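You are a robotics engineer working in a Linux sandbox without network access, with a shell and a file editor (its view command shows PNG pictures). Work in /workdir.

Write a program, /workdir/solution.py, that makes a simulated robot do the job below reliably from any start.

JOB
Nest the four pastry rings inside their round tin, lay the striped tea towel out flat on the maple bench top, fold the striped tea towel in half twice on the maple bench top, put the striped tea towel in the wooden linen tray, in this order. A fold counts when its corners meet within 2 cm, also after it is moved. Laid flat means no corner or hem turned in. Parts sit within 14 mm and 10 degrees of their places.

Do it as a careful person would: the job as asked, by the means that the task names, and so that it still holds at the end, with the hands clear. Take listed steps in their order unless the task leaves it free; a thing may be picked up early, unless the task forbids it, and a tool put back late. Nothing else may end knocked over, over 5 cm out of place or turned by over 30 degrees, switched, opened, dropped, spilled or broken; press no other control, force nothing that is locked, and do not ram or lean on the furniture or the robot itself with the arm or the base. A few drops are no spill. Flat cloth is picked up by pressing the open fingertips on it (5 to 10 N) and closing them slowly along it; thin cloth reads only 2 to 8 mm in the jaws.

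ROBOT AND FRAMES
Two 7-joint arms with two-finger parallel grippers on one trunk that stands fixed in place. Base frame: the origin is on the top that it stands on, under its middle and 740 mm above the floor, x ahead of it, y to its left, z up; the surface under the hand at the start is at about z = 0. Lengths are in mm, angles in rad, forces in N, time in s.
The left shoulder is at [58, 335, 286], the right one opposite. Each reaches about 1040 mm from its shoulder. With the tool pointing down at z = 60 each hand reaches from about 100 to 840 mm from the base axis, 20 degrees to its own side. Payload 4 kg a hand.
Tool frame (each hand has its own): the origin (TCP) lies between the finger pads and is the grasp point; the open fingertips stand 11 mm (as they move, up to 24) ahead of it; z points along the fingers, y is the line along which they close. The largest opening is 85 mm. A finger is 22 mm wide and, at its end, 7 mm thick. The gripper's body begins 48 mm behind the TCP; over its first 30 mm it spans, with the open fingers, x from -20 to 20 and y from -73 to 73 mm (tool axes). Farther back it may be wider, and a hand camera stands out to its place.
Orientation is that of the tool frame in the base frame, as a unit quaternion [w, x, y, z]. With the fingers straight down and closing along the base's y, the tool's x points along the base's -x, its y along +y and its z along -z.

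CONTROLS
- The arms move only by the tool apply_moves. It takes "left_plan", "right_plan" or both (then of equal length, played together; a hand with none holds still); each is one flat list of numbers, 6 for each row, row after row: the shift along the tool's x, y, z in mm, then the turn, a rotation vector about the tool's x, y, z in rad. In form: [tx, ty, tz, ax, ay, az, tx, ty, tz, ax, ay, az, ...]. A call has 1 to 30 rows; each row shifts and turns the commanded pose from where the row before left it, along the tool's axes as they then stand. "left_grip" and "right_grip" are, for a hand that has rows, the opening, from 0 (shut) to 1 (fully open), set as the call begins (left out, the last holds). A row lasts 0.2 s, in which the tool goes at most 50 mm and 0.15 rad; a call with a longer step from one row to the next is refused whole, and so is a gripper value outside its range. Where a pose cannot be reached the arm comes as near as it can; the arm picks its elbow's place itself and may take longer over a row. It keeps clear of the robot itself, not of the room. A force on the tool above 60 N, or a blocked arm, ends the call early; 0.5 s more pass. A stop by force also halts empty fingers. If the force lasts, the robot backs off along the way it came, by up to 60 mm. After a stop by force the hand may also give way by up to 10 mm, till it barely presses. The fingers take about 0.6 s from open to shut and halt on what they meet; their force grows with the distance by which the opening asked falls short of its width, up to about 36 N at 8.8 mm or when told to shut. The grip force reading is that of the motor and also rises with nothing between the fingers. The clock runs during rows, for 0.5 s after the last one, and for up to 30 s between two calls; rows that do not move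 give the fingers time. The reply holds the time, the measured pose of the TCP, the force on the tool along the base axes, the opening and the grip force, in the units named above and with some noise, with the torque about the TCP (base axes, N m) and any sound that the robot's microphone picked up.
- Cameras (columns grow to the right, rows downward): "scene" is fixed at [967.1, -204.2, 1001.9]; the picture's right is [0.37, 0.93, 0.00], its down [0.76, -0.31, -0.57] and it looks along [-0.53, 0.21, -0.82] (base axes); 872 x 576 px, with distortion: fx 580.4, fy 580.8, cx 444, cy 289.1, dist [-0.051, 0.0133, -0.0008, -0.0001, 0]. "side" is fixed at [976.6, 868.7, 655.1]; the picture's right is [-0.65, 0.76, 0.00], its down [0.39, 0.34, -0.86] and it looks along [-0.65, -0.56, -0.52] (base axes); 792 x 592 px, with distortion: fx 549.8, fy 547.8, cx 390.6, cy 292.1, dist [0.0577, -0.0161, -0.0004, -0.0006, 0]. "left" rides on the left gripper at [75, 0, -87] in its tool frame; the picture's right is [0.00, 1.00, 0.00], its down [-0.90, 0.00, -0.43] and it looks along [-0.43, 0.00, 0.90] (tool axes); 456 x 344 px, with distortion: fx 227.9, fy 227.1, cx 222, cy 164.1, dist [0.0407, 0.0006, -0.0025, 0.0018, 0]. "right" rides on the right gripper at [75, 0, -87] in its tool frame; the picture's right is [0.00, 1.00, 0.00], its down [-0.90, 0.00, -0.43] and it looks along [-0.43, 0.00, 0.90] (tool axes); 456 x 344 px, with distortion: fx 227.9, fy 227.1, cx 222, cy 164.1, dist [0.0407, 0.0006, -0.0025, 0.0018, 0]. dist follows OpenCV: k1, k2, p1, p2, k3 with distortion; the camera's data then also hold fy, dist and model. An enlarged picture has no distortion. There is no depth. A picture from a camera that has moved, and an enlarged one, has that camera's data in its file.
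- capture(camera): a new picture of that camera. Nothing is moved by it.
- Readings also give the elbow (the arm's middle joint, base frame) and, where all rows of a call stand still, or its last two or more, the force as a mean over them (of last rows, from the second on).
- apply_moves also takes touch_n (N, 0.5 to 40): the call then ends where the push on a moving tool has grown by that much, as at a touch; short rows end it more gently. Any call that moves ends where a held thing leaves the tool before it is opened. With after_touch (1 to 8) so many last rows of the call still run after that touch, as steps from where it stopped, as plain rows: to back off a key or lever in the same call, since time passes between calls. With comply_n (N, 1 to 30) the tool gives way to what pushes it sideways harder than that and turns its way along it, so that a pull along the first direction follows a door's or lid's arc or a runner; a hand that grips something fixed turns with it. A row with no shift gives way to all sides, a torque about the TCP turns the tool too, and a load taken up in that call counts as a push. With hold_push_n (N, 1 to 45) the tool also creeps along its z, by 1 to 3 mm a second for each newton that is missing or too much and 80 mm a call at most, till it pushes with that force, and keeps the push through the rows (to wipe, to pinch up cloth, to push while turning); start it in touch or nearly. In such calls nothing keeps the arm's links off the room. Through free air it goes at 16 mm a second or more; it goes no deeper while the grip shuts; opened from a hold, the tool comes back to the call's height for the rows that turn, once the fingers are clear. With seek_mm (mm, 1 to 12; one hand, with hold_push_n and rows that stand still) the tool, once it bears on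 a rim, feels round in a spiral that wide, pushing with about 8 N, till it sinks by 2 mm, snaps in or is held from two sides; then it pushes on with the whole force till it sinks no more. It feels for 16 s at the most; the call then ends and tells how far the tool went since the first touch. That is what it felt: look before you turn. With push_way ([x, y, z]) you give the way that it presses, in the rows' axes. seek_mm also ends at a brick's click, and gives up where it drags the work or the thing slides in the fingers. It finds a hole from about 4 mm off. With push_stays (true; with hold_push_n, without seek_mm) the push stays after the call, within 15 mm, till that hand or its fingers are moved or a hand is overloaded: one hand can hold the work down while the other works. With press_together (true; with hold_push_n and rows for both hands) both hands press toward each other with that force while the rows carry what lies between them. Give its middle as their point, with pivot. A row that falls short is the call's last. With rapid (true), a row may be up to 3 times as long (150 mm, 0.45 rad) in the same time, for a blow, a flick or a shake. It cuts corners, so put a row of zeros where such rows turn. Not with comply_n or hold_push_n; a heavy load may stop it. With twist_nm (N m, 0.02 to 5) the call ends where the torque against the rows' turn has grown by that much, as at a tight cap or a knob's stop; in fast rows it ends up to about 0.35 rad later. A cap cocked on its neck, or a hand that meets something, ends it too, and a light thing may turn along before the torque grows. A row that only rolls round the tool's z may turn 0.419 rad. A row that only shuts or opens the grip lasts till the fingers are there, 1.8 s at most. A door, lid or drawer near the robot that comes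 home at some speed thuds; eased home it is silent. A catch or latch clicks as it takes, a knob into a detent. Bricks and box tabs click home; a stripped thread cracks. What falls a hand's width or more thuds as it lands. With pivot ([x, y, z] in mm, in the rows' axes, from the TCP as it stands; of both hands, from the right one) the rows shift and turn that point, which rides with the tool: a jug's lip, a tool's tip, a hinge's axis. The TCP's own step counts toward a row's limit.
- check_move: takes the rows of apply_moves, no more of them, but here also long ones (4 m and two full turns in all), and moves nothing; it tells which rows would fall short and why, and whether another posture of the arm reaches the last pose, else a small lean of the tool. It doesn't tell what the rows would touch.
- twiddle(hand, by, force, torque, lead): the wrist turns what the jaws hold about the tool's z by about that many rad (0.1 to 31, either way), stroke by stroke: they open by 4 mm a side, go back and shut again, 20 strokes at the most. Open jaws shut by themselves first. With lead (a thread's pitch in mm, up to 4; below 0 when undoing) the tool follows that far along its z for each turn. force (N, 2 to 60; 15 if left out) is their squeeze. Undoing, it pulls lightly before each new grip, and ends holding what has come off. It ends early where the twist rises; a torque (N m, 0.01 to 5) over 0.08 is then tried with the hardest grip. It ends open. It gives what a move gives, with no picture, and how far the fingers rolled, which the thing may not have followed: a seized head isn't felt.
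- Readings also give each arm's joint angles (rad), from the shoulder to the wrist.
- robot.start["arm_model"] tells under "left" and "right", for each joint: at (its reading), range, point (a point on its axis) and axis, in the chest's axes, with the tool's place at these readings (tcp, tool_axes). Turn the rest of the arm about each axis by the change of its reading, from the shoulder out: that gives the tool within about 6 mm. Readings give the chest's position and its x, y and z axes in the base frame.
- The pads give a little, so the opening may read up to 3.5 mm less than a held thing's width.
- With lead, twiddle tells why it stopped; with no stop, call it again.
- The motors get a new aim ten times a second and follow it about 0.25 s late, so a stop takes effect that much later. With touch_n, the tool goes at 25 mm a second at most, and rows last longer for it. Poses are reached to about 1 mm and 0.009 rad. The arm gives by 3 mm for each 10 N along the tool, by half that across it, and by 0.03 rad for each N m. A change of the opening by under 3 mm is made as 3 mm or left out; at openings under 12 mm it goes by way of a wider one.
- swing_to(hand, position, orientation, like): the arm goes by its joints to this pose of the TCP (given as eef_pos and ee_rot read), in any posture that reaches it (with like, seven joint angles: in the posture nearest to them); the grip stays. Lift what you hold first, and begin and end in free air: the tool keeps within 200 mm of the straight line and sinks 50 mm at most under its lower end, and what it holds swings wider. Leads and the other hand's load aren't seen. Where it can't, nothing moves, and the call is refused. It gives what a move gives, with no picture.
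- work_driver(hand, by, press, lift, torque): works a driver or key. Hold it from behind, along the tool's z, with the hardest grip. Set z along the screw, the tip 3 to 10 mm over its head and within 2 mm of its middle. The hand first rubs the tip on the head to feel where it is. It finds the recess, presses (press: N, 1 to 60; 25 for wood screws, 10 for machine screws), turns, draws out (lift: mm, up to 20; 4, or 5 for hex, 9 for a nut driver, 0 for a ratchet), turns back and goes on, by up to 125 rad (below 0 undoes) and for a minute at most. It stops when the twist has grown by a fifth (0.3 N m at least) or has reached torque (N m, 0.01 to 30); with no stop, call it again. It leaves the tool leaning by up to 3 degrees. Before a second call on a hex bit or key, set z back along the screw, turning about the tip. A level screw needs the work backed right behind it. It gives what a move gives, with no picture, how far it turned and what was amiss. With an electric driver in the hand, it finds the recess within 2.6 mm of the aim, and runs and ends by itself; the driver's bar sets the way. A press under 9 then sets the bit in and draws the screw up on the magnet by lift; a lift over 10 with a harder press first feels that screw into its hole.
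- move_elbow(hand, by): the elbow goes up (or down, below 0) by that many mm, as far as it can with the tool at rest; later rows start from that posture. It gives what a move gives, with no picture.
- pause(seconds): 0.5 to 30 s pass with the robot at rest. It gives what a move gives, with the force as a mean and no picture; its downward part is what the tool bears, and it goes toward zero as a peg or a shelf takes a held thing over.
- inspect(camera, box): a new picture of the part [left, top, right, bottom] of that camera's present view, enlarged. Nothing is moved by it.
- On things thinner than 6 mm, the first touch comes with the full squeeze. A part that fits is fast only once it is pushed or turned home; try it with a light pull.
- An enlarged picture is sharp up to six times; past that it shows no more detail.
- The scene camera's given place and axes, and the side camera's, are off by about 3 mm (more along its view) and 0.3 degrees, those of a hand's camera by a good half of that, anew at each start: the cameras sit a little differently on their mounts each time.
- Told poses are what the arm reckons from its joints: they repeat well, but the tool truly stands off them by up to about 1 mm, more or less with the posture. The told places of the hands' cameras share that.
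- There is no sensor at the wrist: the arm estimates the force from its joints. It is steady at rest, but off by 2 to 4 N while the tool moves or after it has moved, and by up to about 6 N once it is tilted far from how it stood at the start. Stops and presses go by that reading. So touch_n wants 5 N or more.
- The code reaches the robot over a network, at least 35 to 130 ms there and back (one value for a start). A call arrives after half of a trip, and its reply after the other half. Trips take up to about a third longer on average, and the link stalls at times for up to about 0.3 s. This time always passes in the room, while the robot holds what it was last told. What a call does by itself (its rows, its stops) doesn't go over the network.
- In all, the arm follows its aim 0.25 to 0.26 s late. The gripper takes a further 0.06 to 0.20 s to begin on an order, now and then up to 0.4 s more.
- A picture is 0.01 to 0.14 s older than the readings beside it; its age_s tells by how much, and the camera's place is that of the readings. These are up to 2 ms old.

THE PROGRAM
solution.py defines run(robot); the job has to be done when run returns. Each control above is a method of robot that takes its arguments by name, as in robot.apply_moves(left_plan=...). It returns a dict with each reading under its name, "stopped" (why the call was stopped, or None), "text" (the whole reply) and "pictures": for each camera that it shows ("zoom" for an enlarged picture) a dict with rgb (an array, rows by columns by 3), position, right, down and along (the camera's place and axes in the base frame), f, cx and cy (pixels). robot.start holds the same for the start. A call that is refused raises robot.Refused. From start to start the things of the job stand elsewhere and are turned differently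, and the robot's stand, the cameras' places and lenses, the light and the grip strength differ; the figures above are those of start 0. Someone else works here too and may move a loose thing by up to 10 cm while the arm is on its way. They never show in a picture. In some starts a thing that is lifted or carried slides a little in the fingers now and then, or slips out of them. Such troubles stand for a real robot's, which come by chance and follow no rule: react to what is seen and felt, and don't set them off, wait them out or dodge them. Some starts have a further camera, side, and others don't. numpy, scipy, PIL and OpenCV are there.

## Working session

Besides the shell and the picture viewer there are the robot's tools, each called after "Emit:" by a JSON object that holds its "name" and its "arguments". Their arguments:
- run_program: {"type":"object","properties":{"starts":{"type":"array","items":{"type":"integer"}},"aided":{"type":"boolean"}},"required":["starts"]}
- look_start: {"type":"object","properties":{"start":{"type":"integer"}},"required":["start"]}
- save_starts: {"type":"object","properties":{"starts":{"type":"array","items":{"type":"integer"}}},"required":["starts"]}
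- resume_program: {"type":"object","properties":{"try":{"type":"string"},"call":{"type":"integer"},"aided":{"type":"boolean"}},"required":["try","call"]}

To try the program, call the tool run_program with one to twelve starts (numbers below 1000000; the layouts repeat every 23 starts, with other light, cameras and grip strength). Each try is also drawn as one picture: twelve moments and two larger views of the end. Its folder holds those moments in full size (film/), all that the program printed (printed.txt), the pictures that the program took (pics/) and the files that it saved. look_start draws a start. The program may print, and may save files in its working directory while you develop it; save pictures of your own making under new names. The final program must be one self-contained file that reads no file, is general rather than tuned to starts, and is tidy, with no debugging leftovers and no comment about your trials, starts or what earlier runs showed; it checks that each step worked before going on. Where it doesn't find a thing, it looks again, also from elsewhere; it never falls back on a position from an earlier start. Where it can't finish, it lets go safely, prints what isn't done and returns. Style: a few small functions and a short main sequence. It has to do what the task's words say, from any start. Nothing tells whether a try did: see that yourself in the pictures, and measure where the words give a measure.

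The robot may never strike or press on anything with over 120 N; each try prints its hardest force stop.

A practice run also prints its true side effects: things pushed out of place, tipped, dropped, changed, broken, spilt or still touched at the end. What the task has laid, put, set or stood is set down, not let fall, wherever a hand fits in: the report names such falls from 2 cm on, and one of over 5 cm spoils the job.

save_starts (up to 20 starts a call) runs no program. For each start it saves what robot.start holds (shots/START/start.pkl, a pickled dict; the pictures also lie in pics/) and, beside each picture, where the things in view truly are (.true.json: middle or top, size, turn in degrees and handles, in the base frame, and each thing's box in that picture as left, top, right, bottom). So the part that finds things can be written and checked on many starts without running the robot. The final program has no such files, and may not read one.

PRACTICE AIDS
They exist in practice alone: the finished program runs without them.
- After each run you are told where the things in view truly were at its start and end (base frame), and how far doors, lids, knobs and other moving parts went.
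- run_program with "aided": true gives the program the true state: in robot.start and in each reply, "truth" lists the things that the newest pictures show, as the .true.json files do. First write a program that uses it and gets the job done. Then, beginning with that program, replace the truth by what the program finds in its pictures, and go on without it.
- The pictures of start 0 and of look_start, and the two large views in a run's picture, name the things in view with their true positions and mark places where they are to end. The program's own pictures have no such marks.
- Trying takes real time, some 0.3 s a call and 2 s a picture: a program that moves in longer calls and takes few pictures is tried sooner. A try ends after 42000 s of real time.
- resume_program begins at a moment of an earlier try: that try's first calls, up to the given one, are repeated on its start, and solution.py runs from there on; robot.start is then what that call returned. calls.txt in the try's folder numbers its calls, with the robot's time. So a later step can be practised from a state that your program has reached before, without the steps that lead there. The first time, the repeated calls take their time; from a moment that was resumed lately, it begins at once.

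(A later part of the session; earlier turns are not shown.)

Emit:
{"name": "run_program", "arguments": {"starts": [2,3,6,11,12,15,16,18,19,20,21,22], "aided": true}}

```text
start 2: the program ran to its end; ended at 550 s after 371 calls; force stops 0; side effects: none; picture: runs/025_start2/film.png
truly, at the start (base frame, mm): shallow round tin middle [544.0, 508.0, 16.0], turned -163.0 degrees; red pastry ring middle [349.0, 565.0, 24.0], turned 66.0 degrees; yellow pastry ring middle [352.0, 317.0, 14.0], turned 0.0 degrees; green pastry ring middle [455.0, 568.0, 24.0], turned 174.0 degrees; blue pastry ring middle [302.0, 387.0, 20.0], turned 4.0 degrees; striped tea towel middle [325.0, 169.0, 21.0], its own corners [[327.0, 208.0, 1.0], [250.0, 66.0, 1.0], [356.0, 114.0, 28.0], [439.0, 319.0, 2.0]], 21% lying open; maple bench top top [182.0, 130.0, 0.0], turned 90.0 degrees; wooden linen tray top [372.0, -275.0, 6.0], turned 107.0 degrees; long drying board middle [402.0, 500.0, 5.0], turned 90.0 degrees; wooden linen tray middle [372.0, -275.0, 15.0], turned 107.0 degrees
truly, at the end (base frame, mm): shallow round tin middle [511.0, 508.0, 17.0], turned -164.0 degrees; red pastry ring middle [511.0, 507.0, 27.0], turned 48.0 degrees; yellow pastry ring middle [511.0, 507.0, 27.0], turned 61.0 degrees; green pastry ring middle [511.0, 507.0, 27.0], turned -143.0 degrees; blue pastry ring middle [511.0, 508.0, 27.0], turned -55.0 degrees; striped tea towel middle [393.0, 132.0, 19.0], its own corners [[350.0, 120.0, 1.0], [377.0, 152.0, 1.0], [484.0, 148.0, 25.0], [486.0, 149.0, 24.0]], 17% lying open; maple bench top top [182.0, 130.0, 0.0], turned 90.0 degrees; wooden linen tray top [372.0, -295.0, 6.0], turned 106.0 degrees; wooden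 linen tray middle [372.0, -295.0, 15.0], turned 106.0 degrees; long drying board middle [402.0, 500.0, 5.0], turned 90.0 degrees
truly, parts that move: cream bakery box right lid wing turns from 90 (shut) to 0 (open) degrees: 0 at the start, 0 to 0 on the way, 0 at the end; cream bakery box right back ear turns from 90 (shut) to 0 (open) degrees: 0 at the start, 0 to 0 on the way, 0 at the end; cream bakery box right side turns from 90 (shut) to 0 (open) degrees: 0 at the start, 0 to 0 on the way, 0 at the end; cream bakery box right front ear turns from 90 (shut) to 0 (open) degrees: -0 at the start, -0 to -0 on the way, -0 at the end

start 3: the program ran to its end; ended at 528 s after 343 calls; force stops 0; side effects: none; picture: runs/025_start3/film.png
truly, at the start (base frame, mm): shallow round tin middle [533.0, 329.0, 17.0], turned 106.0 degrees; red pastry ring middle [485.0, 396.0, 24.0], turned -169.0 degrees; yellow pastry ring middle [331.0, 336.0, 24.0], turned -83.0 degrees; green pastry ring middle [509.0, 477.0, 24.0], turned 119.0 degrees; blue pastry ring middle [433.0, 296.0, 22.0], turned -126.0 degrees; striped tea towel middle [380.0, 98.0, 22.0], its own corners [[372.0, 127.0, 1.0], [280.0, 16.0, 1.0], [387.0, 29.0, 32.0], [499.0, 230.0, 2.0]], 21% lying open; maple bench top top [182.0, 30.0, 0.0], turned 90.0 degrees; wooden linen tray top [332.0, -360.0, 6.0], turned 77.0 degrees; long drying board middle [419.0, 397.0, 5.0], turned 97.0 degrees
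truly, at the end (base frame, mm): shallow round tin middle [533.0, 329.0, 17.0], turned 106.0 degrees; red pastry ring middle [534.0, 329.0, 27.0], turned -103.0 degrees; yellow pastry ring middle [533.0, 329.0, 27.0], turned -85.0 degrees; green pastry ring middle [534.0, 329.0, 27.0], turned 101.0 degrees; blue pastry ring middle [534.0, 328.0, 27.0], turned -29.0 degrees; striped tea towel middle [436.0, 102.0, 19.0], its own corners [[453.0, 76.0, 1.0], [406.0, 50.0, 1.0], [459.0, 117.0, 59.0], [478.0, 118.0, 36.0]], 16% lying open; maple bench top top [182.0, 30.0, 0.0], turned 90.0 degrees; wooden linen tray top [328.0, -406.0, 6.0], turned 76.0 degrees; wooden linen tray middle [328.0, -406.0, 15.0], turned 76.0 degrees; long drying board middle [419.0, 397.0, 5.0], turned 97.0 degrees
truly, parts that move: small pan clasp turns from 0 (shut) to 90 (open) degrees: 90 at the start, 90 to 90 on the way, 90 at the end; cream bakery box lid flap turns from 90 (shut) to 0 (open) degrees: 0 at the start, 0 to 0 on the way, 0 at the end; cream bakery box right lid wing turns from 90 (shut) to 0 (open) degrees: 0 at the start, 0 to 0 on the way, 0 at the end; cream bakery box lid turns from 90 (shut) to 0 (open) degrees: 0 at the start, 0 to 0 on the way, 0 at the end; cream bakery box right back ear turns from 90 (shut) to 0 (open) degrees: 0 at the start, 0 to 0 on the way, 0 at the end; cream bakery box right front ear turns from 90 (shut) to 0 (open) degrees: -0 at the start, -0 to -0 on the way, -0 at the end; cream bakery box inner wall turns from 90 (shut) to 0 (open) degrees: 0 at the start, 0 to 0 on the way, 0 at the end; cream bakery box wall top turns from 90 (shut) to 0 (open) degrees: -0 at the start, -0 to -0 on the way, -0 at the end

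start 6: the program ran to its end; ended at 618 s after 385 calls; force stops 0; side effects: none; picture: runs/025_start6/film.png
truly, at the start (base frame, mm): shallow round tin middle [525.0, 359.0, 17.0], turned 51.0 degrees; red pastry ring middle [503.0, 475.0, 24.0], turned 75.0 degrees; yellow pastry ring middle [424.0, 257.0, 14.0], turned 148.0 degrees; green pastry ring middle [291.0, 371.0, 24.0], turned 67.0 degrees; blue pastry ring middle [403.0, 344.0, 24.0], turned -90.0 degrees; striped tea towel middle [392.0, 94.0, 22.0], its own corners [[398.0, 135.0, 1.0], [319.0, -7.0, 1.0], [425.0, 41.0, 26.0], [500.0, 243.0, 2.0]], 21% lying open; maple bench top top [182.0, 30.0, 0.0], turned 90.0 degrees; wooden linen tray top [346.0, -391.0, 6.0], turned 93.0 degrees; long drying board middle [408.0, 392.0, 5.0], turned 90.0 degrees
truly, at the end (base frame, mm): shallow round tin middle [525.0, 359.0, 17.0], turned 51.0 degrees; red pastry ring middle [525.0, 359.0, 27.0], turned 61.0 degrees; yellow pastry ring middle [526.0, 359.0, 27.0], turned -144.0 degrees; green pastry ring middle [525.0, 360.0, 27.0], turned 60.0 degrees; blue pastry ring middle [526.0, 360.0, 27.0], turned -88.0 degrees; striped tea towel middle [378.0, 64.0, 6.0], its own corners [[243.0, -132.0, 1.0], [255.0, 201.0, 1.0], [477.0, 266.0, 4.0], [569.0, -121.0, 10.0]], 68% lying open; maple bench top top [182.0, 30.0, 0.0], turned 90.0 degrees; wooden linen tray top [346.0, -391.0, 6.0], turned 93.0 degrees; wooden linen tray middle [346.0, -391.0, 15.0], turned 93.0 degrees; long drying board middle [408.0, 392.0, 5.0], turned 90.0 degrees

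start 11: the program ran to its end; ended at 568 s after 379 calls; force stops 0; side effects: none; picture: runs/025_start11/film.png
truly, at the start (base frame, mm): shallow round tin middle [510.0, 376.0, 17.0], turned -44.0 degrees; red pastry ring middle [448.0, 524.0, 15.0], turned 176.0 degrees; yellow pastry ring middle [351.0, 255.0, 14.0], turned -152.0 degrees; green pastry ring middle [312.0, 448.0, 24.0], turned -90.0 degrees; blue pastry ring middle [451.0, 211.0, 14.0], turned -89.0 degrees; striped tea towel middle [380.0, -18.0, 21.0], its own corners [[374.0, 23.0, 5.0], [291.0, -113.0, 1.0], [405.0, -75.0, 18.0], [507.0, 107.0, 2.0]], 19% lying open; maple bench top top [182.0, 30.0, 0.0], turned 90.0 degrees; wooden linen tray top [331.0, -372.0, 6.0], turned 79.0 degrees; long drying board middle [402.0, 400.0, 5.0], turned 90.0 degrees
truly, at the end (base frame, mm): shallow round tin middle [510.0, 376.0, 17.0], turned -44.0 degrees; red pastry ring middle [509.0, 376.0, 27.0], turned 56.0 degrees; yellow pastry ring middle [511.0, 376.0, 27.0], turned -132.0 degrees; green pastry ring middle [510.0, 376.0, 27.0], turned -97.0 degrees; blue pastry ring middle [510.0, 376.0, 27.0], turned -65.0 degrees; striped tea towel middle [418.0, 88.0, 18.0], its own corners [[426.0, 151.0, 28.0], [319.0, 127.0, 27.0], [484.0, 117.0, 2.0], [458.0, 148.0, 2.0]], 19% lying open; maple bench top top [182.0, 30.0, 0.0], turned 90.0 degrees; wooden linen tray top [330.0, -380.0, 6.0], turned 78.0 degrees; wooden linen tray middle [330.0, -380.0, 15.0], turned 78.0 degrees; long drying board middle [402.0, 400.0, 5.0], turned 90.0 degrees

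start 12: the program ran to its end; ended at 535 s after 356 calls; force stops 0; side effects: none; picture: runs/025_start12/film.png
truly, at the start (base frame, mm): shallow round tin middle [507.0, 499.0, 17.0], turned 167.0 degrees; red pastry ring middle [395.0, 593.0, 24.0], turned -105.0 degrees; yellow pastry ring middle [402.0, 321.0, 14.0], turned 134.0 degrees; green pastry ring middle [335.0, 591.0, 24.0], turned -87.0 degrees; blue pastry ring middle [368.0, 463.0, 24.0], turned -122.0 degrees; striped tea towel middle [374.0, 87.0, 19.0], its own corners [[369.0, 123.0, 1.0], [308.0, -17.0, 1.0], [396.0, 31.0, 22.0], [478.0, 233.0, 2.0]], 20% lying open; maple bench top top [182.0, 130.0, 0.0], turned 90.0 degrees; wooden linen tray top [331.0, -299.0, 6.0], turned 89.0 degrees; long drying board middle [402.0, 500.0, 5.0], turned 90.0 degrees; wooden linen tray middle [331.0, -299.0, 15.0], turned 89.0 degrees
truly, at the end (base frame, mm): shallow round tin middle [507.0, 499.0, 17.0], turned 167.0 degrees; red pastry ring middle [507.0, 499.0, 27.0], turned -100.0 degrees; yellow pastry ring middle [507.0, 499.0, 27.0], turned 156.0 degrees; green pastry ring middle [508.0, 500.0, 27.0], turned -109.0 degrees; blue pastry ring middle [508.0, 500.0, 27.0], turned -125.0 degrees; striped tea towel middle [367.0, 131.0, 17.0], its own corners [[358.0, 123.0, 1.0], [361.0, 73.0, 1.0], [463.0, 135.0, 29.0], [449.0, 131.0, 11.0]], 18% lying open; maple bench top top [182.0, 130.0, 0.0], turned 90.0 degrees; wooden linen tray top [331.0, -299.0, 6.0], turned 89.0 degrees; wooden linen tray middle [331.0, -299.0, 15.0], turned 89.0 degrees; long drying board middle [402.0, 500.0, 5.0], turned 90.0 degrees
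truly, parts that move: small pan clasp turns from 0 (shut) to 90 (open) degrees: 90 at the start, 90 to 90 on the way, 90 at the end; cream bakery box right lid wing turns from 90 (shut) to 0 (open) degrees: 0 at the start, 0 to 0 on the way, 0 at the end; cream bakery box right back ear turns from 90 (shut) to 0 (open) degrees: 0 at the start, 0 to 0 on the way, 0 at the end; cream bakery box lid flap turns from 90 (shut) to 0 (open) degrees: 0 at the start, 0 to 0 on the way, 0 at the end; cream bakery box lid turns from 90 (shut) to 0 (open) degrees: 0 at the start, 0 to 0 on the way, 0 at the end; cream bakery box back wall turns from 90 (shut) to 0 (open) degrees: -0 at the start, -0 to -0 on the way, -0 at the end; cream bakery box right side turns from 90 (shut) to 0 (open) degrees: 0 at the start, 0 to 0 on the way, 0 at the end; cream bakery box right front ear turns from 90 (shut) to 0 (open) degrees: -0 at the start, -0 to -0 on the way, -0 at the end

start 15: the program ran to its end; ended at 531 s after 369 calls; force stops 0; side effects: none; picture: runs/025_start15/film.png
truly, at the start (base frame, mm): shallow round tin middle [525.0, 498.0, 16.0], turned 116.0 degrees; red pastry ring middle [397.0, 450.0, 24.0], turned -90.0 degrees; yellow pastry ring middle [332.0, 372.0, 24.0], turned 5.0 degrees; green pastry ring middle [312.0, 448.0, 24.0], turned -90.0 degrees; blue pastry ring middle [338.0, 232.0, 14.0], turned 8.0 degrees; striped tea towel middle [360.0, 0.0, 21.0], its own corners [[359.0, 38.0, 1.0], [265.0, -87.0, 1.0], [388.0, -59.0, 20.0], [489.0, 133.0, 2.0]], 21% lying open; maple bench top top [182.0, 30.0, 0.0], turned 90.0 degrees; wooden linen tray top [348.0, -394.0, 6.0], turned 86.0 degrees; long drying board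 middle [402.0, 400.0, 5.0], turned 90.0 degrees
truly, at the end (base frame, mm): shallow round tin middle [518.0, 465.0, 17.0], turned 114.0 degrees; red pastry ring middle [518.0, 465.0, 27.0], turned -93.0 degrees; yellow pastry ring middle [518.0, 465.0, 27.0], turned 65.0 degrees; green pastry ring middle [517.0, 464.0, 27.0], turned -99.0 degrees; blue pastry ring middle [518.0, 465.0, 27.0], turned 89.0 degrees; striped tea towel middle [397.0, 26.0, 1.0], its own corners [[570.0, 254.0, 1.0], [557.0, -210.0, 5.0], [230.0, -208.0, 1.0], [239.0, 267.0, 5.0]], 100% lying open; maple bench top top [182.0, 30.0, 0.0], turned 90.0 degrees; wooden linen tray top [348.0, -394.0, 6.0], turned 86.0 degrees; wooden linen tray middle [348.0, -394.0, 15.0], turned 86.0 degrees; long drying board middle [402.0, 400.0, 5.0], turned 90.0 degrees

start 16: the program ran to its end; ended at 522 s after 356 calls; force stops 0; side effects: linen tray was pushed out of place; picture: runs/025_start16/film.png
truly, at the start (base frame, mm): shallow round tin middle [441.0, 631.0, 17.0], turned -177.0 degrees; red pastry ring middle [464.0, 482.0, 24.0], turned 76.0 degrees; yellow pastry ring middle [342.0, 415.0, 20.0], turned 106.0 degrees; green pastry ring middle [294.0, 567.0, 24.0], turned -79.0 degrees; blue pastry ring middle [395.0, 489.0, 24.0], turned -79.0 degrees; striped tea towel middle [323.0, 188.0, 23.0], its own corners [[332.0, 223.0, 1.0], [259.0, 82.0, 2.0], [349.0, 130.0, 31.0], [436.0, 328.0, 2.0]], 20% lying open; maple bench top top [182.0, 180.0, 0.0], turned 90.0 degrees; wooden linen tray top [360.0, -210.0, 6.0], turned 102.0 degrees; long drying board middle [391.0, 537.0, 5.0], turned 101.0 degrees; wooden linen tray middle [360.0, -210.0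, 15.0], turned 102.0 degrees
truly, at the end (base frame, mm): shallow round tin middle [441.0, 631.0, 17.0], turned -177.0 degrees; red pastry ring middle [440.0, 633.0, 27.0], turned 109.0 degrees; yellow pastry ring middle [440.0, 631.0, 27.0], turned 128.0 degrees; green pastry ring middle [441.0, 631.0, 27.0], turned -86.0 degrees; blue pastry ring middle [442.0, 632.0, 27.0], turned -112.0 degrees; striped tea towel middle [436.0, 136.0, 13.0], its own corners [[308.0, 81.0, 1.0], [578.0, 287.0, 1.0], [341.0, 188.0, 10.0], [376.0, 89.0, 40.0]], 27% lying open; maple bench top top [182.0, 180.0, 0.0], turned 90.0 degrees; wooden linen tray top [363.0, -275.0, 6.0], turned 102.0 degrees; long drying board middle [391.0, 537.0, 5.0], turned 101.0 degrees; wooden linen tray middle [363.0, -275.0, 15.0], turned 102.0 degrees
truly, parts that move: small pan clasp turns from 0 (shut) to 90 (open) degrees: 90 at the start, 90 to 90 on the way, 90 at the end; cream bakery box right lid wing turns from 90 (shut) to 0 (open) degrees: 0 at the start, 0 to 0 on the way, 0 at the end; cream bakery box lid flap turns from 90 (shut) to 0 (open) degrees: 0 at the start, 0 to 0 on the way, 0 at the end; cream bakery box lid turns from 90 (shut) to 0 (open) degrees: 0 at the start, 0 to 0 on the way, 0 at the end; cream bakery box right back ear turns from 90 (shut) to 0 (open) degrees: 0 at the start, 0 to 0 on the way, 0 at the end; cream bakery box right front ear turns from 90 (shut) to 0 (open) degrees: -0 at the start, -0 to -0 on the way, -0 at the end; cream bakery box inner wall turns from 90 (shut) to 0 (open) degrees: 0 at the start, 0 to 0 on the way, 0 at the end; cream bakery box wall top turns from 90 (shut) to 0 (open) degrees: -0 at the start, -0 to -0 on the way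, -0 at the end

start 18: the program ran to its end; ended at 541 s after 365 calls; force stops 0; side effects: none; picture: runs/025_start18/film.png
truly, at the start (base frame, mm): shallow round tin middle [514.0, 453.0, 17.0], turned -152.0 degrees; red pastry ring middle [389.0, 571.0, 24.0], turned 55.0 degrees; yellow pastry ring middle [414.0, 388.0, 14.0], turned -3.0 degrees; green pastry ring middle [504.0, 603.0, 21.0], turned -45.0 degrees; blue pastry ring middle [405.0, 456.0, 24.0], turned -94.0 degrees; striped tea towel middle [343.0, 176.0, 22.0], its own corners [[353.0, 207.0, 1.0], [237.0, 103.0, 2.0], [345.0, 110.0, 31.0], [495.0, 275.0, 1.0]], 20% lying open; maple bench top top [182.0, 130.0, 0.0], turned 90.0 degrees; wooden linen tray top [337.0, -253.0, 6.0], turned 93.0 degrees; long drying board middle [413.0, 504.0, 5.0], turned 86.0 degrees; wooden linen tray middle [337.0, -253.0, 15.0], turned 93.0 degrees
truly, at the end (base frame, mm): shallow round tin middle [514.0, 453.0, 17.0], turned -152.0 degrees; red pastry ring middle [514.0, 453.0, 27.0], turned 35.0 degrees; yellow pastry ring middle [513.0, 453.0, 27.0], turned 94.0 degrees; green pastry ring middle [514.0, 453.0, 27.0], turned -63.0 degrees; blue pastry ring middle [515.0, 453.0, 27.0], turned -107.0 degrees; striped tea towel middle [474.0, 139.0, -6.0], its own corners [[586.0, 366.0, -63.0], [583.0, -91.0, -63.0], [315.0, -100.0, 1.0], [359.0, 342.0, 6.0]], 83% lying open; maple bench top top [182.0, 130.0, 0.0], turned 90.0 degrees; wooden linen tray top [338.0, -270.0, 6.0], turned 94.0 degrees; wooden linen tray middle [338.0, -270.0, 15.0], turned 94.0 degrees; long drying board middle [413.0, 504.0, 5.0], turned 86.0 degrees

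start 19: the program ran to its end; ended at 586 s after 382 calls; force stops 0; side effects: none; picture: runs/025_start19/film.png
truly, at the start (base frame, mm): shallow round tin middle [470.0, 417.0, 17.0], turned 149.0 degrees; red pastry ring middle [379.0, 444.0, 24.0], turned -94.0 degrees; yellow pastry ring middle [420.0, 308.0, 24.0], turned 23.0 degrees; green pastry ring middle [319.0, 489.0, 24.0], turned 44.0 degrees; blue pastry ring middle [332.0, 259.0, 14.0], turned 150.0 degrees; striped tea towel middle [304.0, 80.0, 22.0], its own corners [[316.0, 95.0, 1.0], [234.0, -25.0, 6.0], [315.0, 11.0, 36.0], [430.0, 224.0, 2.0]], 22% lying open; wooden linen tray top [330.0, -404.0, 6.0], turned 84.0 degrees; long drying board middle [381.0, 393.0, 5.0], turned 86.0 degrees
truly, at the end (base frame, mm): shallow round tin middle [470.0, 418.0, 17.0], turned 149.0 degrees; red pastry ring middle [470.0, 418.0, 27.0], turned -79.0 degrees; yellow pastry ring middle [468.0, 418.0, 27.0], turned 39.0 degrees; green pastry ring middle [469.0, 418.0, 27.0], turned 24.0 degrees; blue pastry ring middle [468.0, 419.0, 27.0], turned 124.0 degrees; striped tea towel middle [293.0, -9.0, 13.0], its own corners [[247.0, 200.0, 1.0], [333.0, -142.0, 1.0], [275.0, -191.0, 7.0], [455.0, 153.0, 1.0]], 38% lying open; maple bench top top [182.0, 30.0, 0.0], turned 90.0 degrees; wooden linen tray top [330.0, -404.0, 6.0], turned 84.0 degrees; wooden linen tray middle [330.0, -404.0, 15.0], turned 84.0 degrees; long drying board middle [381.0, 394.0, 5.0], turned 86.0 degrees

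start 20: the program ran to its end; ended at 582 s after 393 calls; force stops 0; side effects: none; picture: runs/025_start20/film.png
truly, at the start (base frame, mm): shallow round tin middle [520.0, 518.0, 17.0], turned 69.0 degrees; red pastry ring middle [478.0, 418.0, 24.0], turned -129.0 degrees; yellow pastry ring middle [352.0, 333.0, 14.0], turned 151.0 degrees; green pastry ring middle [400.0, 591.0, 24.0], turned 84.0 degrees; blue pastry ring middle [385.0, 483.0, 24.0], turned 178.0 degrees; striped tea towel middle [346.0, 102.0, 22.0], its own corners [[347.0, 133.0, 1.0], [231.0, 35.0, 1.0], [334.0, 22.0, 20.0], [497.0, 190.0, 1.0]], 21% lying open; maple bench top top [182.0, 130.0, 0.0], turned 90.0 degrees; wooden linen tray top [364.0, -298.0, 6.0], turned 81.0 degrees; long drying board middle [414.0, 508.0, 5.0], turned 92.0 degrees; wooden linen tray middle [364.0, -298.0, 15.0], turned 81.0 degrees
truly, at the end (base frame, mm): shallow round tin middle [520.0, 518.0, 17.0], turned 69.0 degrees; red pastry ring middle [520.0, 517.0, 27.0], turned -119.0 degrees; yellow pastry ring middle [520.0, 517.0, 27.0], turned 169.0 degrees; green pastry ring middle [520.0, 518.0, 27.0], turned 68.0 degrees; blue pastry ring middle [520.0, 518.0, 27.0], turned 175.0 degrees; striped tea towel middle [340.0, 140.0, 7.0], its own corners [[445.0, 266.0, 1.0], [413.0, -80.0, 1.0], [547.0, 110.0, 6.0], [270.0, 258.0, 1.0]], 50% lying open; maple bench top top [182.0, 130.0, 0.0], turned 90.0 degrees; wooden linen tray top [364.0, -298.0, 6.0], turned 81.0 degrees; wooden linen tray middle [364.0, -298.0, 15.0], turned 81.0 degrees; long drying board middle [414.0, 508.0, 5.0], turned 92.0 degrees
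truly, parts that move: small pan clasp turns from 0 (shut) to 90 (open) degrees: 90 at the start, 90 to 90 on the way, 90 at the end; cream bakery box right lid wing turns from 90 (shut) to 0 (open) degrees: 0 at the start, 0 to 0 on the way, 0 at the end; cream bakery box lid flap turns from 90 (shut) to 0 (open) degrees: 0 at the start, 0 to 0 on the way, 0 at the end; cream bakery box lid turns from 90 (shut) to 0 (open) degrees: 0 at the start, 0 to 0 on the way, 0 at the end; cream bakery box right back ear turns from 90 (shut) to 0 (open) degrees: 0 at the start, 0 to 0 on the way, 0 at the end; cream bakery box back wall turns from 90 (shut) to 0 (open) degrees: -0 at the start, -0 to -0 on the way, -0 at the end; cream bakery box right side turns from 90 (shut) to 0 (open) degrees: 0 at the start, 0 to 0 on the way, 0 at the end; cream bakery box right front ear turns from 90 (shut) to 0 (open) degrees: -0 at the start, -0 to -0 on the way, -0 at the end

start 21: the program ran to its end; ended at 537 s after 362 calls; force stops 0; side effects: none; picture: runs/025_start21/film.png
truly, at the start (base frame, mm): shallow round tin middle [458.0, 466.0, 17.0], turned -95.0 degrees; red pastry ring middle [383.0, 442.0, 24.0], turned -87.0 degrees; yellow pastry ring middle [346.0, 192.0, 14.0], turned -30.0 degrees; green pastry ring middle [298.0, 436.0, 24.0], turned -87.0 degrees; blue pastry ring middle [436.0, 282.0, 20.0], turned 126.0 degrees; striped tea towel middle [361.0, 32.0, 25.0], its own corners [[361.0, 60.0, 3.0], [263.0, -42.0, 1.0], [363.0, -25.0, 42.0], [490.0, 148.0, 2.0]], 20% lying open; maple bench top top [182.0, 30.0, 0.0], turned 90.0 degrees; wooden linen tray top [333.0, -361.0, 6.0], turned 78.0 degrees; long drying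 board middle [390.0, 392.0, 5.0], turned 93.0 degrees
truly, at the end (base frame, mm): shallow round tin middle [459.0, 467.0, 17.0], turned -95.0 degrees; red pastry ring middle [459.0, 467.0, 27.0], turned -87.0 degrees; yellow pastry ring middle [458.0, 467.0, 27.0], turned 15.0 degrees; green pastry ring middle [459.0, 467.0, 27.0], turned -92.0 degrees; blue pastry ring middle [458.0, 466.0, 27.0], turned -117.0 degrees; striped tea towel middle [375.0, 51.0, 3.0], its own corners [[261.0, -185.0, 2.0], [232.0, 191.0, 5.0], [517.0, 302.0, 1.0], [529.0, -170.0, 11.0]], 87% lying open; maple bench top top [182.0, 30.0, 0.0], turned 90.0 degrees; wooden linen tray top [333.0, -393.0, 6.0], turned 78.0 degrees; wooden linen tray middle [333.0, -393.0, 15.0], turned 78.0 degrees; long drying board middle [390.0, 392.0, 5.0], turned 93.0 degrees
truly, parts that move: small pan clasp turns from 0 (shut) to 90 (open) degrees: 90 at the start, 90 to 90 on the way, 90 at the end; cream bakery box lid flap turns from 90 (shut) to 0 (open) degrees: 0 at the start, 0 to 0 on the way, 0 at the end; cream bakery box right lid wing turns from 90 (shut) to 0 (open) degrees: 0 at the start, 0 to 0 on the way, 0 at the end; cream bakery box right back ear turns from 90 (shut) to 0 (open) degrees: 0 at the start, 0 to 0 on the way, 0 at the end; cream bakery box lid turns from 90 (shut) to 0 (open) degrees: 0 at the start, 0 to 0 on the way, 0 at the end; cream bakery box back wall turns from 90 (shut) to 0 (open) degrees: -0 at the start, -0 to -0 on the way, -0 at the end; cream bakery box right side turns from 90 (shut) to 0 (open) degrees: 0 at the start, 0 to 0 on the way, 0 at the end; cream bakery box right front ear turns from 90 (shut) to 0 (open) degrees: -0 at the start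, -0 to -0 on the way, -0 at the end

start 22: the program ran to its end; ended at 525 s after 370 calls; force stops 0; side effects: none; picture: runs/025_start22/film.png
truly, at the start (base frame, mm): shallow round tin middle [508.0, 513.0, 17.0], turned 87.0 degrees; red pastry ring middle [411.0, 540.0, 24.0], turned -99.0 degrees; yellow pastry ring middle [339.0, 469.0, 24.0], turned -70.0 degrees; green pastry ring middle [358.0, 603.0, 21.0], turned 163.0 degrees; blue pastry ring middle [373.0, 383.0, 21.0], turned 68.0 degrees; striped tea towel middle [361.0, 181.0, 24.0], its own corners [[351.0, 211.0, 1.0], [263.0, 95.0, 1.0], [372.0, 109.0, 34.0], [483.0, 313.0, 2.0]], 20% lying open; wooden linen tray top [330.0, -294.0, 6.0], turned 94.0 degrees; long drying board middle [408.0, 490.0, 5.0], turned 81.0 degrees
truly, at the end (base frame, mm): shallow round tin middle [493.0, 502.0, 17.0], turned 82.0 degrees; red pastry ring middle [493.0, 500.0, 27.0], turned -68.0 degrees; yellow pastry ring middle [494.0, 501.0, 27.0], turned -125.0 degrees; green pastry ring middle [493.0, 501.0, 27.0], turned 136.0 degrees; blue pastry ring middle [494.0, 502.0, 27.0], turned 17.0 degrees; striped tea towel middle [401.0, 113.0, 1.0], its own corners [[566.0, 345.0, 3.0], [567.0, -116.0, 4.0], [238.0, -122.0, 1.0], [238.0, 342.0, 1.0]], 98% lying open; maple bench top top [182.0, 130.0, 0.0], turned 90.0 degrees; wooden linen tray top [330.0, -294.0, 6.0], turned 94.0 degrees; wooden linen tray middle [330.0, -294.0, 15.0], turned 94.0 degrees; long drying board middle [391.0, 489.0, 5.0], turned 77.0 degrees
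truly, parts that move: small pan clasp turns from 0 (shut) to 90 (open) degrees: 90 at the start, 90 to 90 on the way, 90 at the end; cream bakery box lid flap turns from 90 (shut) to 0 (open) degrees: 0 at the start, 0 to 0 on the way, 0 at the end; cream bakery box right lid wing turns from 90 (shut) to 0 (open) degrees: 0 at the start, 0 to 0 on the way, 0 at the end; cream bakery box lid turns from 90 (shut) to 0 (open) degrees: 0 at the start, 0 to 0 on the way, 0 at the end; cream bakery box right back ear turns from 90 (shut) to 0 (open) degrees: 0 at the start, 0 to 0 on the way, 0 at the end; cream bakery box right side turns from 90 (shut) to 0 (open) degrees: 0 at the start, 0 to 0 on the way, 0 at the end; cream bakery box back wall turns from 90 (shut) to 0 (open) degrees: -0 at the start, -0 to -0 on the way, -0 at the end; cream bakery box right front ear turns from 90 (shut) to 0 (open) degrees: -0 at the start, -0 to -0 on the way, -0 at the end
```

```bash
cd /workdir; python3 dev/sum2.py 025 "STAGE flat" "STAGE again" | sed 's/|slide_tray //g; s/|slide_cloth/|slide/g' | cut -c1-260 | awk '{ if ($0 ~ /^[0-9]+:/) n=0; n++; if (n<=8) print }'
```

```text
2: [3,2] 18 |smooth_corner3 |smooth_corner2 
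   #305 o1.0 top14 l[327,471,335,476] p471,471 a579 (17,-471,2 -317,-484,1 -323,-13,14) |fold_across l2.4 r2.4 hang z[35,33,30,35] laid:337(-1,-8,3 -337,-8,2 -333,0,1) 
   #325 o0.5 top13 l[332,238,332,237] p8,10 a336 (-1,-8,3 -336,-9,2 -333,0,1) |fold_along l2.4 r3.2 |set_cloth_down !Beginning again with the towel: the fingers did not get hold of the towel's middle |spread_towel 
   #348 o0.25 top38 l[172,223,156,240] p15,11 a39 (9,-12,1 -24,-31,1 -17,-22,1) |diagonal l3.5 jam |set_cloth_down !Not done, because the towel hangs doubled: towel real 1461.17
3: [0,3] 18 |smooth_corner0 |smooth_corner3 
   #244 o1.0 top11 l[333,470,335,472] p476,472 a582 (-2,-476,3 -336,-475,1 -333,-3,11) |fold_across l2.4 r2.4 hang z[30,31,30,32] laid:339(-4,-7,5 -339,-7,2 -337,0,1) 
   #264 o0.52 top14 l[336,237,334,237] p9,7 a339 (-3,-7,5 -339,-7,2 -337,0,1) |fold_along l4.1 r3.1 hang z[24,36,45,34] laid:28(15,-13,1 -12,-22,2 0,-19,1) REACH:joint 6 at its end  REACH:joint 6 at its end  |set_cloth_down REACH:joint 6 at its end  !Beginning
   #296 o0.28 top35 l[177,235,171,238] p20,11 a28 (15,-13,1 -12,-22,2 -1,-19,1) |diagonal l4.3 |set_cloth_down !Beginning again with the towel: the towel hangs doubled |spread_towel 
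   #323 o0.18 top61 l[50,209,148,278] p30,20 a246 (9,-29,1 212,-95,6 218,-114,4) |diagonal l5.3 |set_cloth_down !Not done, because the towel hangs doubled: towel real 1592.03
6: [3,2] 10.50 |smooth_corner3 |smooth_corner2 
   #224 o1.0 top11 l[337,471,335,473] p464,470 a577 (0,-464,1 -334,-471,2 -328,-1,11) |fold_across l2.3 r2.3 hang z[32,37,32,35] laid:334(-1,-3,2 -334,-4,4 -332,1,1) 
   #244 o0.5 top12 l[333,236,330,235] p3,6 a334 (-2,-2,2 -334,-5,3 -332,0,1) |fold_along l3.9 r5.3 hang z[33,32,46,34] laid:10(6,-3,1 1,-3,10 -1,4,3) REACH:joint 6 at its end  REACH:joint 6 at its end  |set_cloth_down REACH:joint 6 at its end  !Beginning again
   #276 o0.26 top25 l[169,243,167,237] p7,10 a11 (7,-2,1 1,-3,9 -1,5,3) |diagonal l3.2 |set_cloth_down !Beginning again with the towel: the towel hangs doubled |spread_towel 
   #302 o0.17 top55 l[206,63,201,160] p35,53 a113 (9,-34,1 -79,-77,11 -104,-31,1) |diagonal l2.3 |set_cloth_down !Beginning again with the towel: the towel hangs doubled |spread_towel 
   #328 o0.18 top62 l[171,139,239,85] p142,50 a151 (-78,118,5 46,34,26 5,7,17) |diagonal l3.9 jamjam 
   #346 o0.26 top321 l[142,51,56,155] p312,282 a372 (-154,52,267 -61,-4,93 -255,-187,1) r2.3 |long_hem span 454 
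   #361 o0.3 top80 l[638,339,122,1011] p339,351 a467 (137,309,27 38,181,2 121,-157,44) 
11: [] 18 |fold_across l2.3 r2.3 hang z[34,35,33,34] laid:338(-5,-5,4 -338,-9,3 -334,-2,1) 
   #300 o0.51 top14 l[331,238,335,237] p8,8 a338 (-5,-5,4 -338,-9,3 -334,-2,1) |fold_along l4.3 r3.2 hang z[37,40,48,32] laid:28(14,-8,1 -1,-6,6 -7,10,1) REACH:joint 6 at its end  REACH:joint 6 at its end  |set_cloth_down REACH:joint 6 at its end  !Beginning a
   #331 o0.27 top24 l[166,242,176,236] p17,18 a28 (15,-8,1 0,-6,7 -6,10,1) |diagonal l4.1 |set_cloth_down !Beginning again with the towel: the towel hangs doubled |spread_towel 
   #357 o0.18 top60 l[247,127,232,71] p120,33 a165 (-116,29,1 24,-59,1 1,-36,9) |diagonal l4.9 jam |set_cloth_down !Not done, because the towel hangs doubled: towel real 1601.30
12: [0,3] 10.50 |smooth_corner0 |smooth_corner3 
   #294 o1.0 top15 l[332,474,333,470] p476,467 a579 (-14,-476,2 -347,-463,15 -332,4,12) |fold_across l2.6 r2.3 hang z[31,32,35,33] laid:337(-3,-4,5 -337,-1,14 -335,0,1) 
   #314 o0.5 top14 l[336,238,333,237] p6,13 a337 (-3,-4,5 -337,-1,14 -335,0,1) |fold_along l4.3 r2.6 |set_cloth_down !Beginning again with the towel: the fingers did not get hold of the towel's middle |spread_towel 
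   #337 o0.22 top25 l[136,240,171,229] p9,40 a93 (8,-5,1 -85,0,5 -46,7,1) |diagonal l2.6 |set_cloth_down !Not done, because the towel hangs doubled: towel real 1470.21
15: [3,2] 18
16: [] 10.50
18: [0,3] 18
19: [3,2] 10.50
20: [] 18 |fold_across l2.4 r2.4 hang z[33,32,32,33] laid:333(-2,-4,3 -333,-7,8 -333,-3,1) 
   #256 o0.5 top12 l[335,237,334,238] p5,8 a333 (-2,-4,3 -333,-7,8 -333,-3,1) |fold_along l4.4 r5.5 hang z[32,35,45,34] laid:14(10,-4,1 2,-5,12 -3,2,3) REACH:joint 6 at its end  REACH:joint 6 at its end  |set_cloth_down REACH:joint 6 at its end  !Beginning aga
   #288 o0.26 top19 l[170,241,175,236] p11,12 a14 (10,-4,1 2,-5,12 -3,2,3) |diagonal l3.5 |set_cloth_down !Beginning again with the towel: the towel hangs doubled |spread_towel 
   #314 o0.21 top69 l[266,106,252,84] p137,31 a141 (-129,45,1 -7,-3,3 -12,-34,1) |diagonal l4.4 |set_cloth_down !Beginning again with the towel: the towel hangs doubled |spread_towel 
   #340 o0.24 top62 l[130,247,177,253] p43,131 a182 (38,-21,1 -23,-11,1 -106,90,1) |diagonal l5.5 
   #354 o0.19 top316 l[81,62,62,56] p264,303 a320 (-129,-180,1 39,-75,2 -95,0,263) r4.4 |long_hem span 365 
   #369 o0.26 top78 l[137,198,32,100] p321,285 a383 (81,-305,62 -56,-197,1 37,72,12) 
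   #375 o0.27 top74 l[59,338,63,355] p322,283 a387 (72,-314,1 -54,-197,1 37,71,12) r2.0 |inward span 276 |set_cloth_down !Not done, because the towel would not lie flat: towel real 1889.88
21: [0,3] 10.50 |smooth_corner0 |smooth_corner3 
   #233 o1.0 top13 l[333,475,332,476] p475,471 a582 (-9,-475,4 -341,-472,4 -331,-1,13) |fold_across l2.4 r2.4 hang z[30,32,34,34] laid:337(-3,-4,7 -337,-7,4 -336,-1,1) 
   #253 o0.51 top14 l[333,236,329,239] p8,7 a337 (-3,-4,7 -337,-7,4 -336,-1,1) |fold_along l4.4 r3.2 hang z[29,33,57,31] laid:17(9,-5,1 7,-6,6 1,10,4) REACH:joint 6 at its end  REACH:joint 6 at its end  |set_cloth_down REACH:joint 6 at its end  !Beginning agai
   #283 o0.27 top24 l[166,240,173,243] p10,17 a18 (9,-5,1 6,-6,6 0,10,3) |diagonal l5.3 |set_cloth_down !Beginning again with the towel: the towel hangs doubled |spread_towel 
   #309 o0.21 top63 l[255,183,213,120] p131,55 a165 (-122,-47,1 35,-99,1 -11,-69,1) |diagonal l2.7 
   #323 o0.18 top301 l[142,57,162,299] p328,350 a395 (-100,311,44 -90,293,269 15,86,7) r3.6 |long_hem span 458 
   #338 o0.47 top71 l[202,262,252,443] p355,383 a459 (-114,334,2 0,459,23 -204,136,1) 
   #344 o0.51 top72 l[197,247,225,377] p352,395 a459 (-113,331,2 18,458,23 -204,132,1) l2.7 |inward span 357 |set_cloth_down !Not done, because the towel would not lie flat: towel real 1599.20
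22: [3,2] 18
```

```bash
cd /workdir; for s in 15 16 18 19 22 2 11 12; do python3 dev/sum2.py 025 "STAGE room" "STAGE flat" $s | sed 's/|slide_cloth//g; s/|slide_tray//g; s/|spread_towel//g' | cut -c1-1100; done; n=$(grep -an 'STATE laid' runs/025_start6/log.txt | sed -n 2p | cut -d: -f1); sed -n "$((n-4)),$((n+9))p" runs/025_start6/log.txt | cut -c1-420
```

```text
15:  #140 o0.21 |diagonal l2.3 #154 o0.22 r3.3 |long_hem span 430 #169 o0.5 #175 o0.61 r0.0 r2.6 |inward span 357 #205 o0.94 m[1,22,3,3] l[334,435,285,470] |outward l2.0 r2.3 span 404 #224 o0.86 |draw  #233 o1.0 m[4,4,6,5] l[324,473,335,472] |draw  #242 o1.0 m[4,4,7,4] l[331,472,333,469] |draw  #251 o1.0 m[4,5,6,4] l[331,473,333,469] |draw  #260 o1.0 m[4,4,7,4] l[331,475,333,469] |draw  #269 o1.0 m[4,4,7,5] l[332,474,333,470] |draw  #278 o1.0 m[4,4,6,5] l[331,473,332,471] |draw  #287 o1.0 m[4,4,7,5] l[332,473,333,471] |draw  #296 o1.0 m[5,5,6,5] l[335,473,333,470] |draw  #305 o1.0 m[5,5,7,4] l[336,473,333,470] |draw  #314 o1.0 m[5,3,7,4] l[335,473,333,471] |draw  #323 o1.0 m[6,4,7,4] l[335,472,332,471] |draw  SWING #334 o1.0 m[5,4,6,4] l[335,473,332,471] |draw  #343 o1.0 m[6,3,5,4] l[335,473,332,471] |draw  #352 o1.0 m[5,3,7,4] l[335,473,332,471] |draw  #361 o1.0 m[5,4,6,4] l[335,472,332,471] |draw  |set_cloth_down !Not done, because the towel would not lie flat: towel real 1160.73
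16:   #149 o0.2 |diagonal l2.4 #163 o0.25 r2.4 |long_hem span 480 #178 o0.52 #184 o0.56 r2.0 |inward span 370 #203 o0.96 m[1,10,7,5] l[335,424,328,470] |outward l1.6 r2.8 span 415 |set_cloth_down !Beginning again with the towel: the towel slipped out of the fingers  #228 o0.26 |diagonal l4.0 jam |set_cloth_down !Beginning again with the towel: the towel hangs doubled  #256 o0.26 |diagonal l4.4 jamjam |set_cloth_down !Beginning again with the towel: the towel hangs doubled  #286 o0.22 |diagonal l3.2 #300 o0.23 r8.0 jamjam |long_hem span 416 #319 o0.49 #324 o0.54 l0.0 l4.0 jamjam |set_cloth_down !Not done, because the fingers did not get hold of a corner of the towel: towel real 1578.48
18:   #132 o0.2 |diagonal l2.5 #146 o0.22 r3.6 |long_hem span 469 #161 o0.48 #167 o0.53 r2.0 |inward span 363 #186 o0.86 |outward l1.1 r2.5 l2.0 span 395 #216 o0.78 |draw  #225 o0.98 m[2,16,3,4] l[340,431,333,467] |smooth_corner1 #236 o0.98 m[2,23,2,4] l[339,441,334,464] |smooth_corner1 #247 o0.99 m[3,24,4,3] l[340,448,335,457] |outward l2.5 r2.5 span 393 #266 o0.83 |draw  #275 o0.96 m[5,22,4,4] l[332,428,334,469] |smooth_corner1 #286 o0.96 m[4,31,3,4] l[329,438,333,470] |smooth_corner1 #297 o0.96 m[4,32,3,4] l[327,448,334,469] |outward l2.8 r2.8 span 401 #316 o0.82 |draw  #325 o0.99 m[5,22,4,6] l[336,452,335,469] |smooth_corner1 #336 o0.99 m[4,26,4,6] l[338,452,333,471] |smooth_corner1 #347 o0.98 m[5,30,5,6] l[336,455,335,474] |outward l2.0 r2.8 span 408 |set_cloth_down !Not done, because the towel would not lie flat: towel real 1504.90
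19:  #123 o0.22 |diagonal l2.3 #137 o0.33 r2.3 |long_hem span 481 #152 o0.53 #158 o0.57 r1.5 |inward |set_cloth_down !Beginning again with the towel: stopped in row 9 (right hand): the held thing left t  #182 o0.21 |diagonal l3.0 |set_cloth_down !Beginning again with the towel: the towel hangs doubled  #208 o0.2 |diagonal l5.7 |set_cloth_down !Beginning again with the towel: the towel hangs doubled  #234 o0.24 |diagonal l6.8 jamjam |set_cloth_down !Beginning again with the towel: the towel hangs doubled  #264 o0.2 |diagonal l8.4 jamjam |set_cloth_down !Beginning again with the towel: the towel hangs doubled  #294 o0.17 |diagonal l9.9 jamjam |set_cloth_down !Beginning again with the towel: the towel slipped out of the fingers  #316 o0.18 |diagonal l3.4 #330 o0.19 r4.2 |long_hem span 339 #345 o0.25 #351 o0.26 r4.9 jam r4.2 |inward span 320 |set_cloth_down !Not done, because the towel would not lie flat: towel real 1976.55
22:  #124 o0.2 |diagonal l2.3 #138 o0.22 r3.5 |long_hem span 445 #153 o0.47 #159 o0.54 r2.0 |inward span 398 #178 o0.96 m[2,26,16,2] l[330,440,323,473] |outward l2.3 r2.3 span 403 #197 o0.82 |draw  #206 o0.98 m[5,14,8,4] l[334,473,333,469] |smooth_corner1 #217 o1.0 m[4,12,7,6] l[334,474,333,477] |smooth_corner1 #228 o1.0 m[5,13,8,5] l[334,475,333,471] |outward l2.3 r2.3 span 400 #247 o0.82 |draw  #256 o0.99 m[4,13,8,4] l[333,475,335,471] |smooth_corner1 #267 o1.0 m[3,12,9,4] l[335,475,333,475] |smooth_corner1 #278 o1.0 m[6,11,8,3] l[334,474,333,468] |outward l0.0 r2.3 l3.1 span 394 #308 o0.76 |draw  #317 o0.99 m[3,11,8,3] l[331,475,335,471] |smooth_corner1 #328 o0.99 m[3,13,8,4] l[333,477,335,474] |smooth_corner1 #339 o1.0 m[4,14,8,4] l[335,477,333,480] |outward l2.3 r2.7 jamjam span 412 #362 o0.84 |draw  |set_cloth_down !Not done, because the towel would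 not lie flat: towel real 1474.89
2:   #148 o0.21 |diagonal l2.4 #162 o0.24 r3.2 |long_hem span 444 #177 o0.48 #183 o0.54 r0.0 r1.9 |inward span 352 #213 o0.92 m[4,24,27,4] l[333,443,280,472] |outward l2.4 r2.4 span 408 #232 o0.85 |draw  #241 o1.0 m[6,3,3,6] l[332,469,319,475] |draw  #250 o1.0 m[5,1,5,9] l[327,469,335,473] |draw  #259 o1.0 m[6,2,5,9] l[329,469,335,475] |draw  #268 o1.0 m[6,3,4,8] l[329,469,335,475] |draw  #277 o1.0 m[7,2,5,8] l[328,469,335,475] |draw  #286 o0.99 m[6,2,3,8] l[327,470,334,474] @404
11:   #169 o0.19 |diagonal l2.3 #183 o0.24 r3.2 |long_hem span 437 #198 o0.55 #204 o0.65 r1.2 r2.3 |inward span 359 #234 o0.94 m[2,12,11,5] l[333,419,304,471] |outward l2.3 r2.3 span 403 #253 o0.85 |draw  #262 o0.99 m[3,5,3,6] l[336,469,335,470] |draw  #271 o1.0 m[4,6,3,9] l[336,471,335,472] |draw  #280 o1.0 m[4,4,5,8] l[332,470,337,471] @384
12:  #124 o0.2 |diagonal l2.6 #138 o0.24 r3.6 |long_hem span 414 #153 o0.48 #159 o0.51 r2.0 |inward span 359 #178 o0.96 m[1,20,6,3] l[332,436,327,469] |outward l0.0 r2.3 l2.6 jamjam span 394 #212 o0.78 |draw  #221 o1.0 m[0,1,3,5] l[327,476,331,467] |draw  #230 o1.0 m[1,2,2,3] l[329,476,330,466] |draw  #239 o1.0 m[2,3,2,4] l[335,474,330,467] |draw  #248 o1.0 m[2,3,2,4] l[335,474,330,468] |draw  #257 o1.0 m[3,2,2,3] l[335,474,330,468] |draw  #266 o1.0 m[3,2,2,3] l[335,474,329,468] |draw  #275 o1.0 m[2,3,2,4] l[336,473,329,468] @391
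[257|386]    mv l[396,202,141] F[0,-5,0] w3.9/36.4 j[0.5,0.4,0.2] r[396,17,140] F[-1,3,1] w5.3/28.8 j[1.1,0.6,0.4] 4
[258|389]    mv l[200,224,197] F[4,-6,3] w3.7/35.6 j[0.4,0.7,0.1] r[170,40,196] F[-1,2,3] w4.8/27.1 j[0.8,0.8,0.1] 13
[259|389] STATE hang open 0.08 top 194 pairs 5,18 all 30 [[158,21,33],[163,23,32],[136,21,46],[144,31,34]]
[260|392]    mv l[397,191,38] F[4,-6,3] w3.7/35.5 j[0.4,1.3,0.1] r[365,8,38] F[-1,3,3] w4.8/27.6 j[0.6,1.3,0.2] 12
[261|392] STATE laid open 0.25 top 36 pairs 7,10 all 10 [[197,15,2],[203,12,1],[198,12,10],[196,19,3]]
[262|393]    mv l[398,192,38] F[3,-4,4] w23.7/0.0 j[0.4,1.3,0.1] r[366,7,39] F[-1,0,3] w23.7/0.1 j[0.6,1.3,0.2] 1
[263|395]    mv l[442,183,64] F[2,-3,4] w23.7/0.0 j[0.2,1.3,-0.1] r[426,-2,73] F[-1,-1,4] w23.7/0.1 j[0.5,1.4,0.2] 3 left hand out of reach, approached as far as the arm can: row 3 (row 3: joint 6 at its end (1 is at the shoulder); short by 18.0 mm and 0.0 rad)
[264|396]    mv l[444,183,74] F[3,-4,4] w23.7/0.0 j[0.3,1.3,-0.1] r[425,-2,98] F[-1,0,4] w23.7/0.1 j[0.5,1.3,0.1] 2 left hand out of reach, approached as far as the arm can: row 1 (row 1: joint 6 at its end (1 is at the shoulder); short by 18.0 mm and 0.017 rad)
[264|396] STEP set_cloth_down
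[265|396]    mv l[445,183,81] F[2,-3,4] w23.7/0.1 j[0.2,1.3,-0.1] r[426,-3,120] F[-2,0,4] w23.7/0.0 j[0.4,1.3,0.0] 1 left hand out of reach, approached as far as the arm can: row 1 (row 1: joint 6 at its end (1 is at the shoulder); short by 38.0 mm and 0.0 rad)
[265|396] PRINT Beginning again with the towel: the left hand did not get to its goal
[266|397]    mv l[446,183,90] F[3,-4,4] w23.7/0.1 j[0.2,1.3,-0.1] 1 left hand out of reach, approached as far as the arm can: row 1 (row 1: joint 6 at its end (1 is at the shoulder); short by 31.0 mm and 0.017 rad)
[266|397] !  measure_wooden the left hand did not get to its goal
[266|397] STEP set_cloth_down
```

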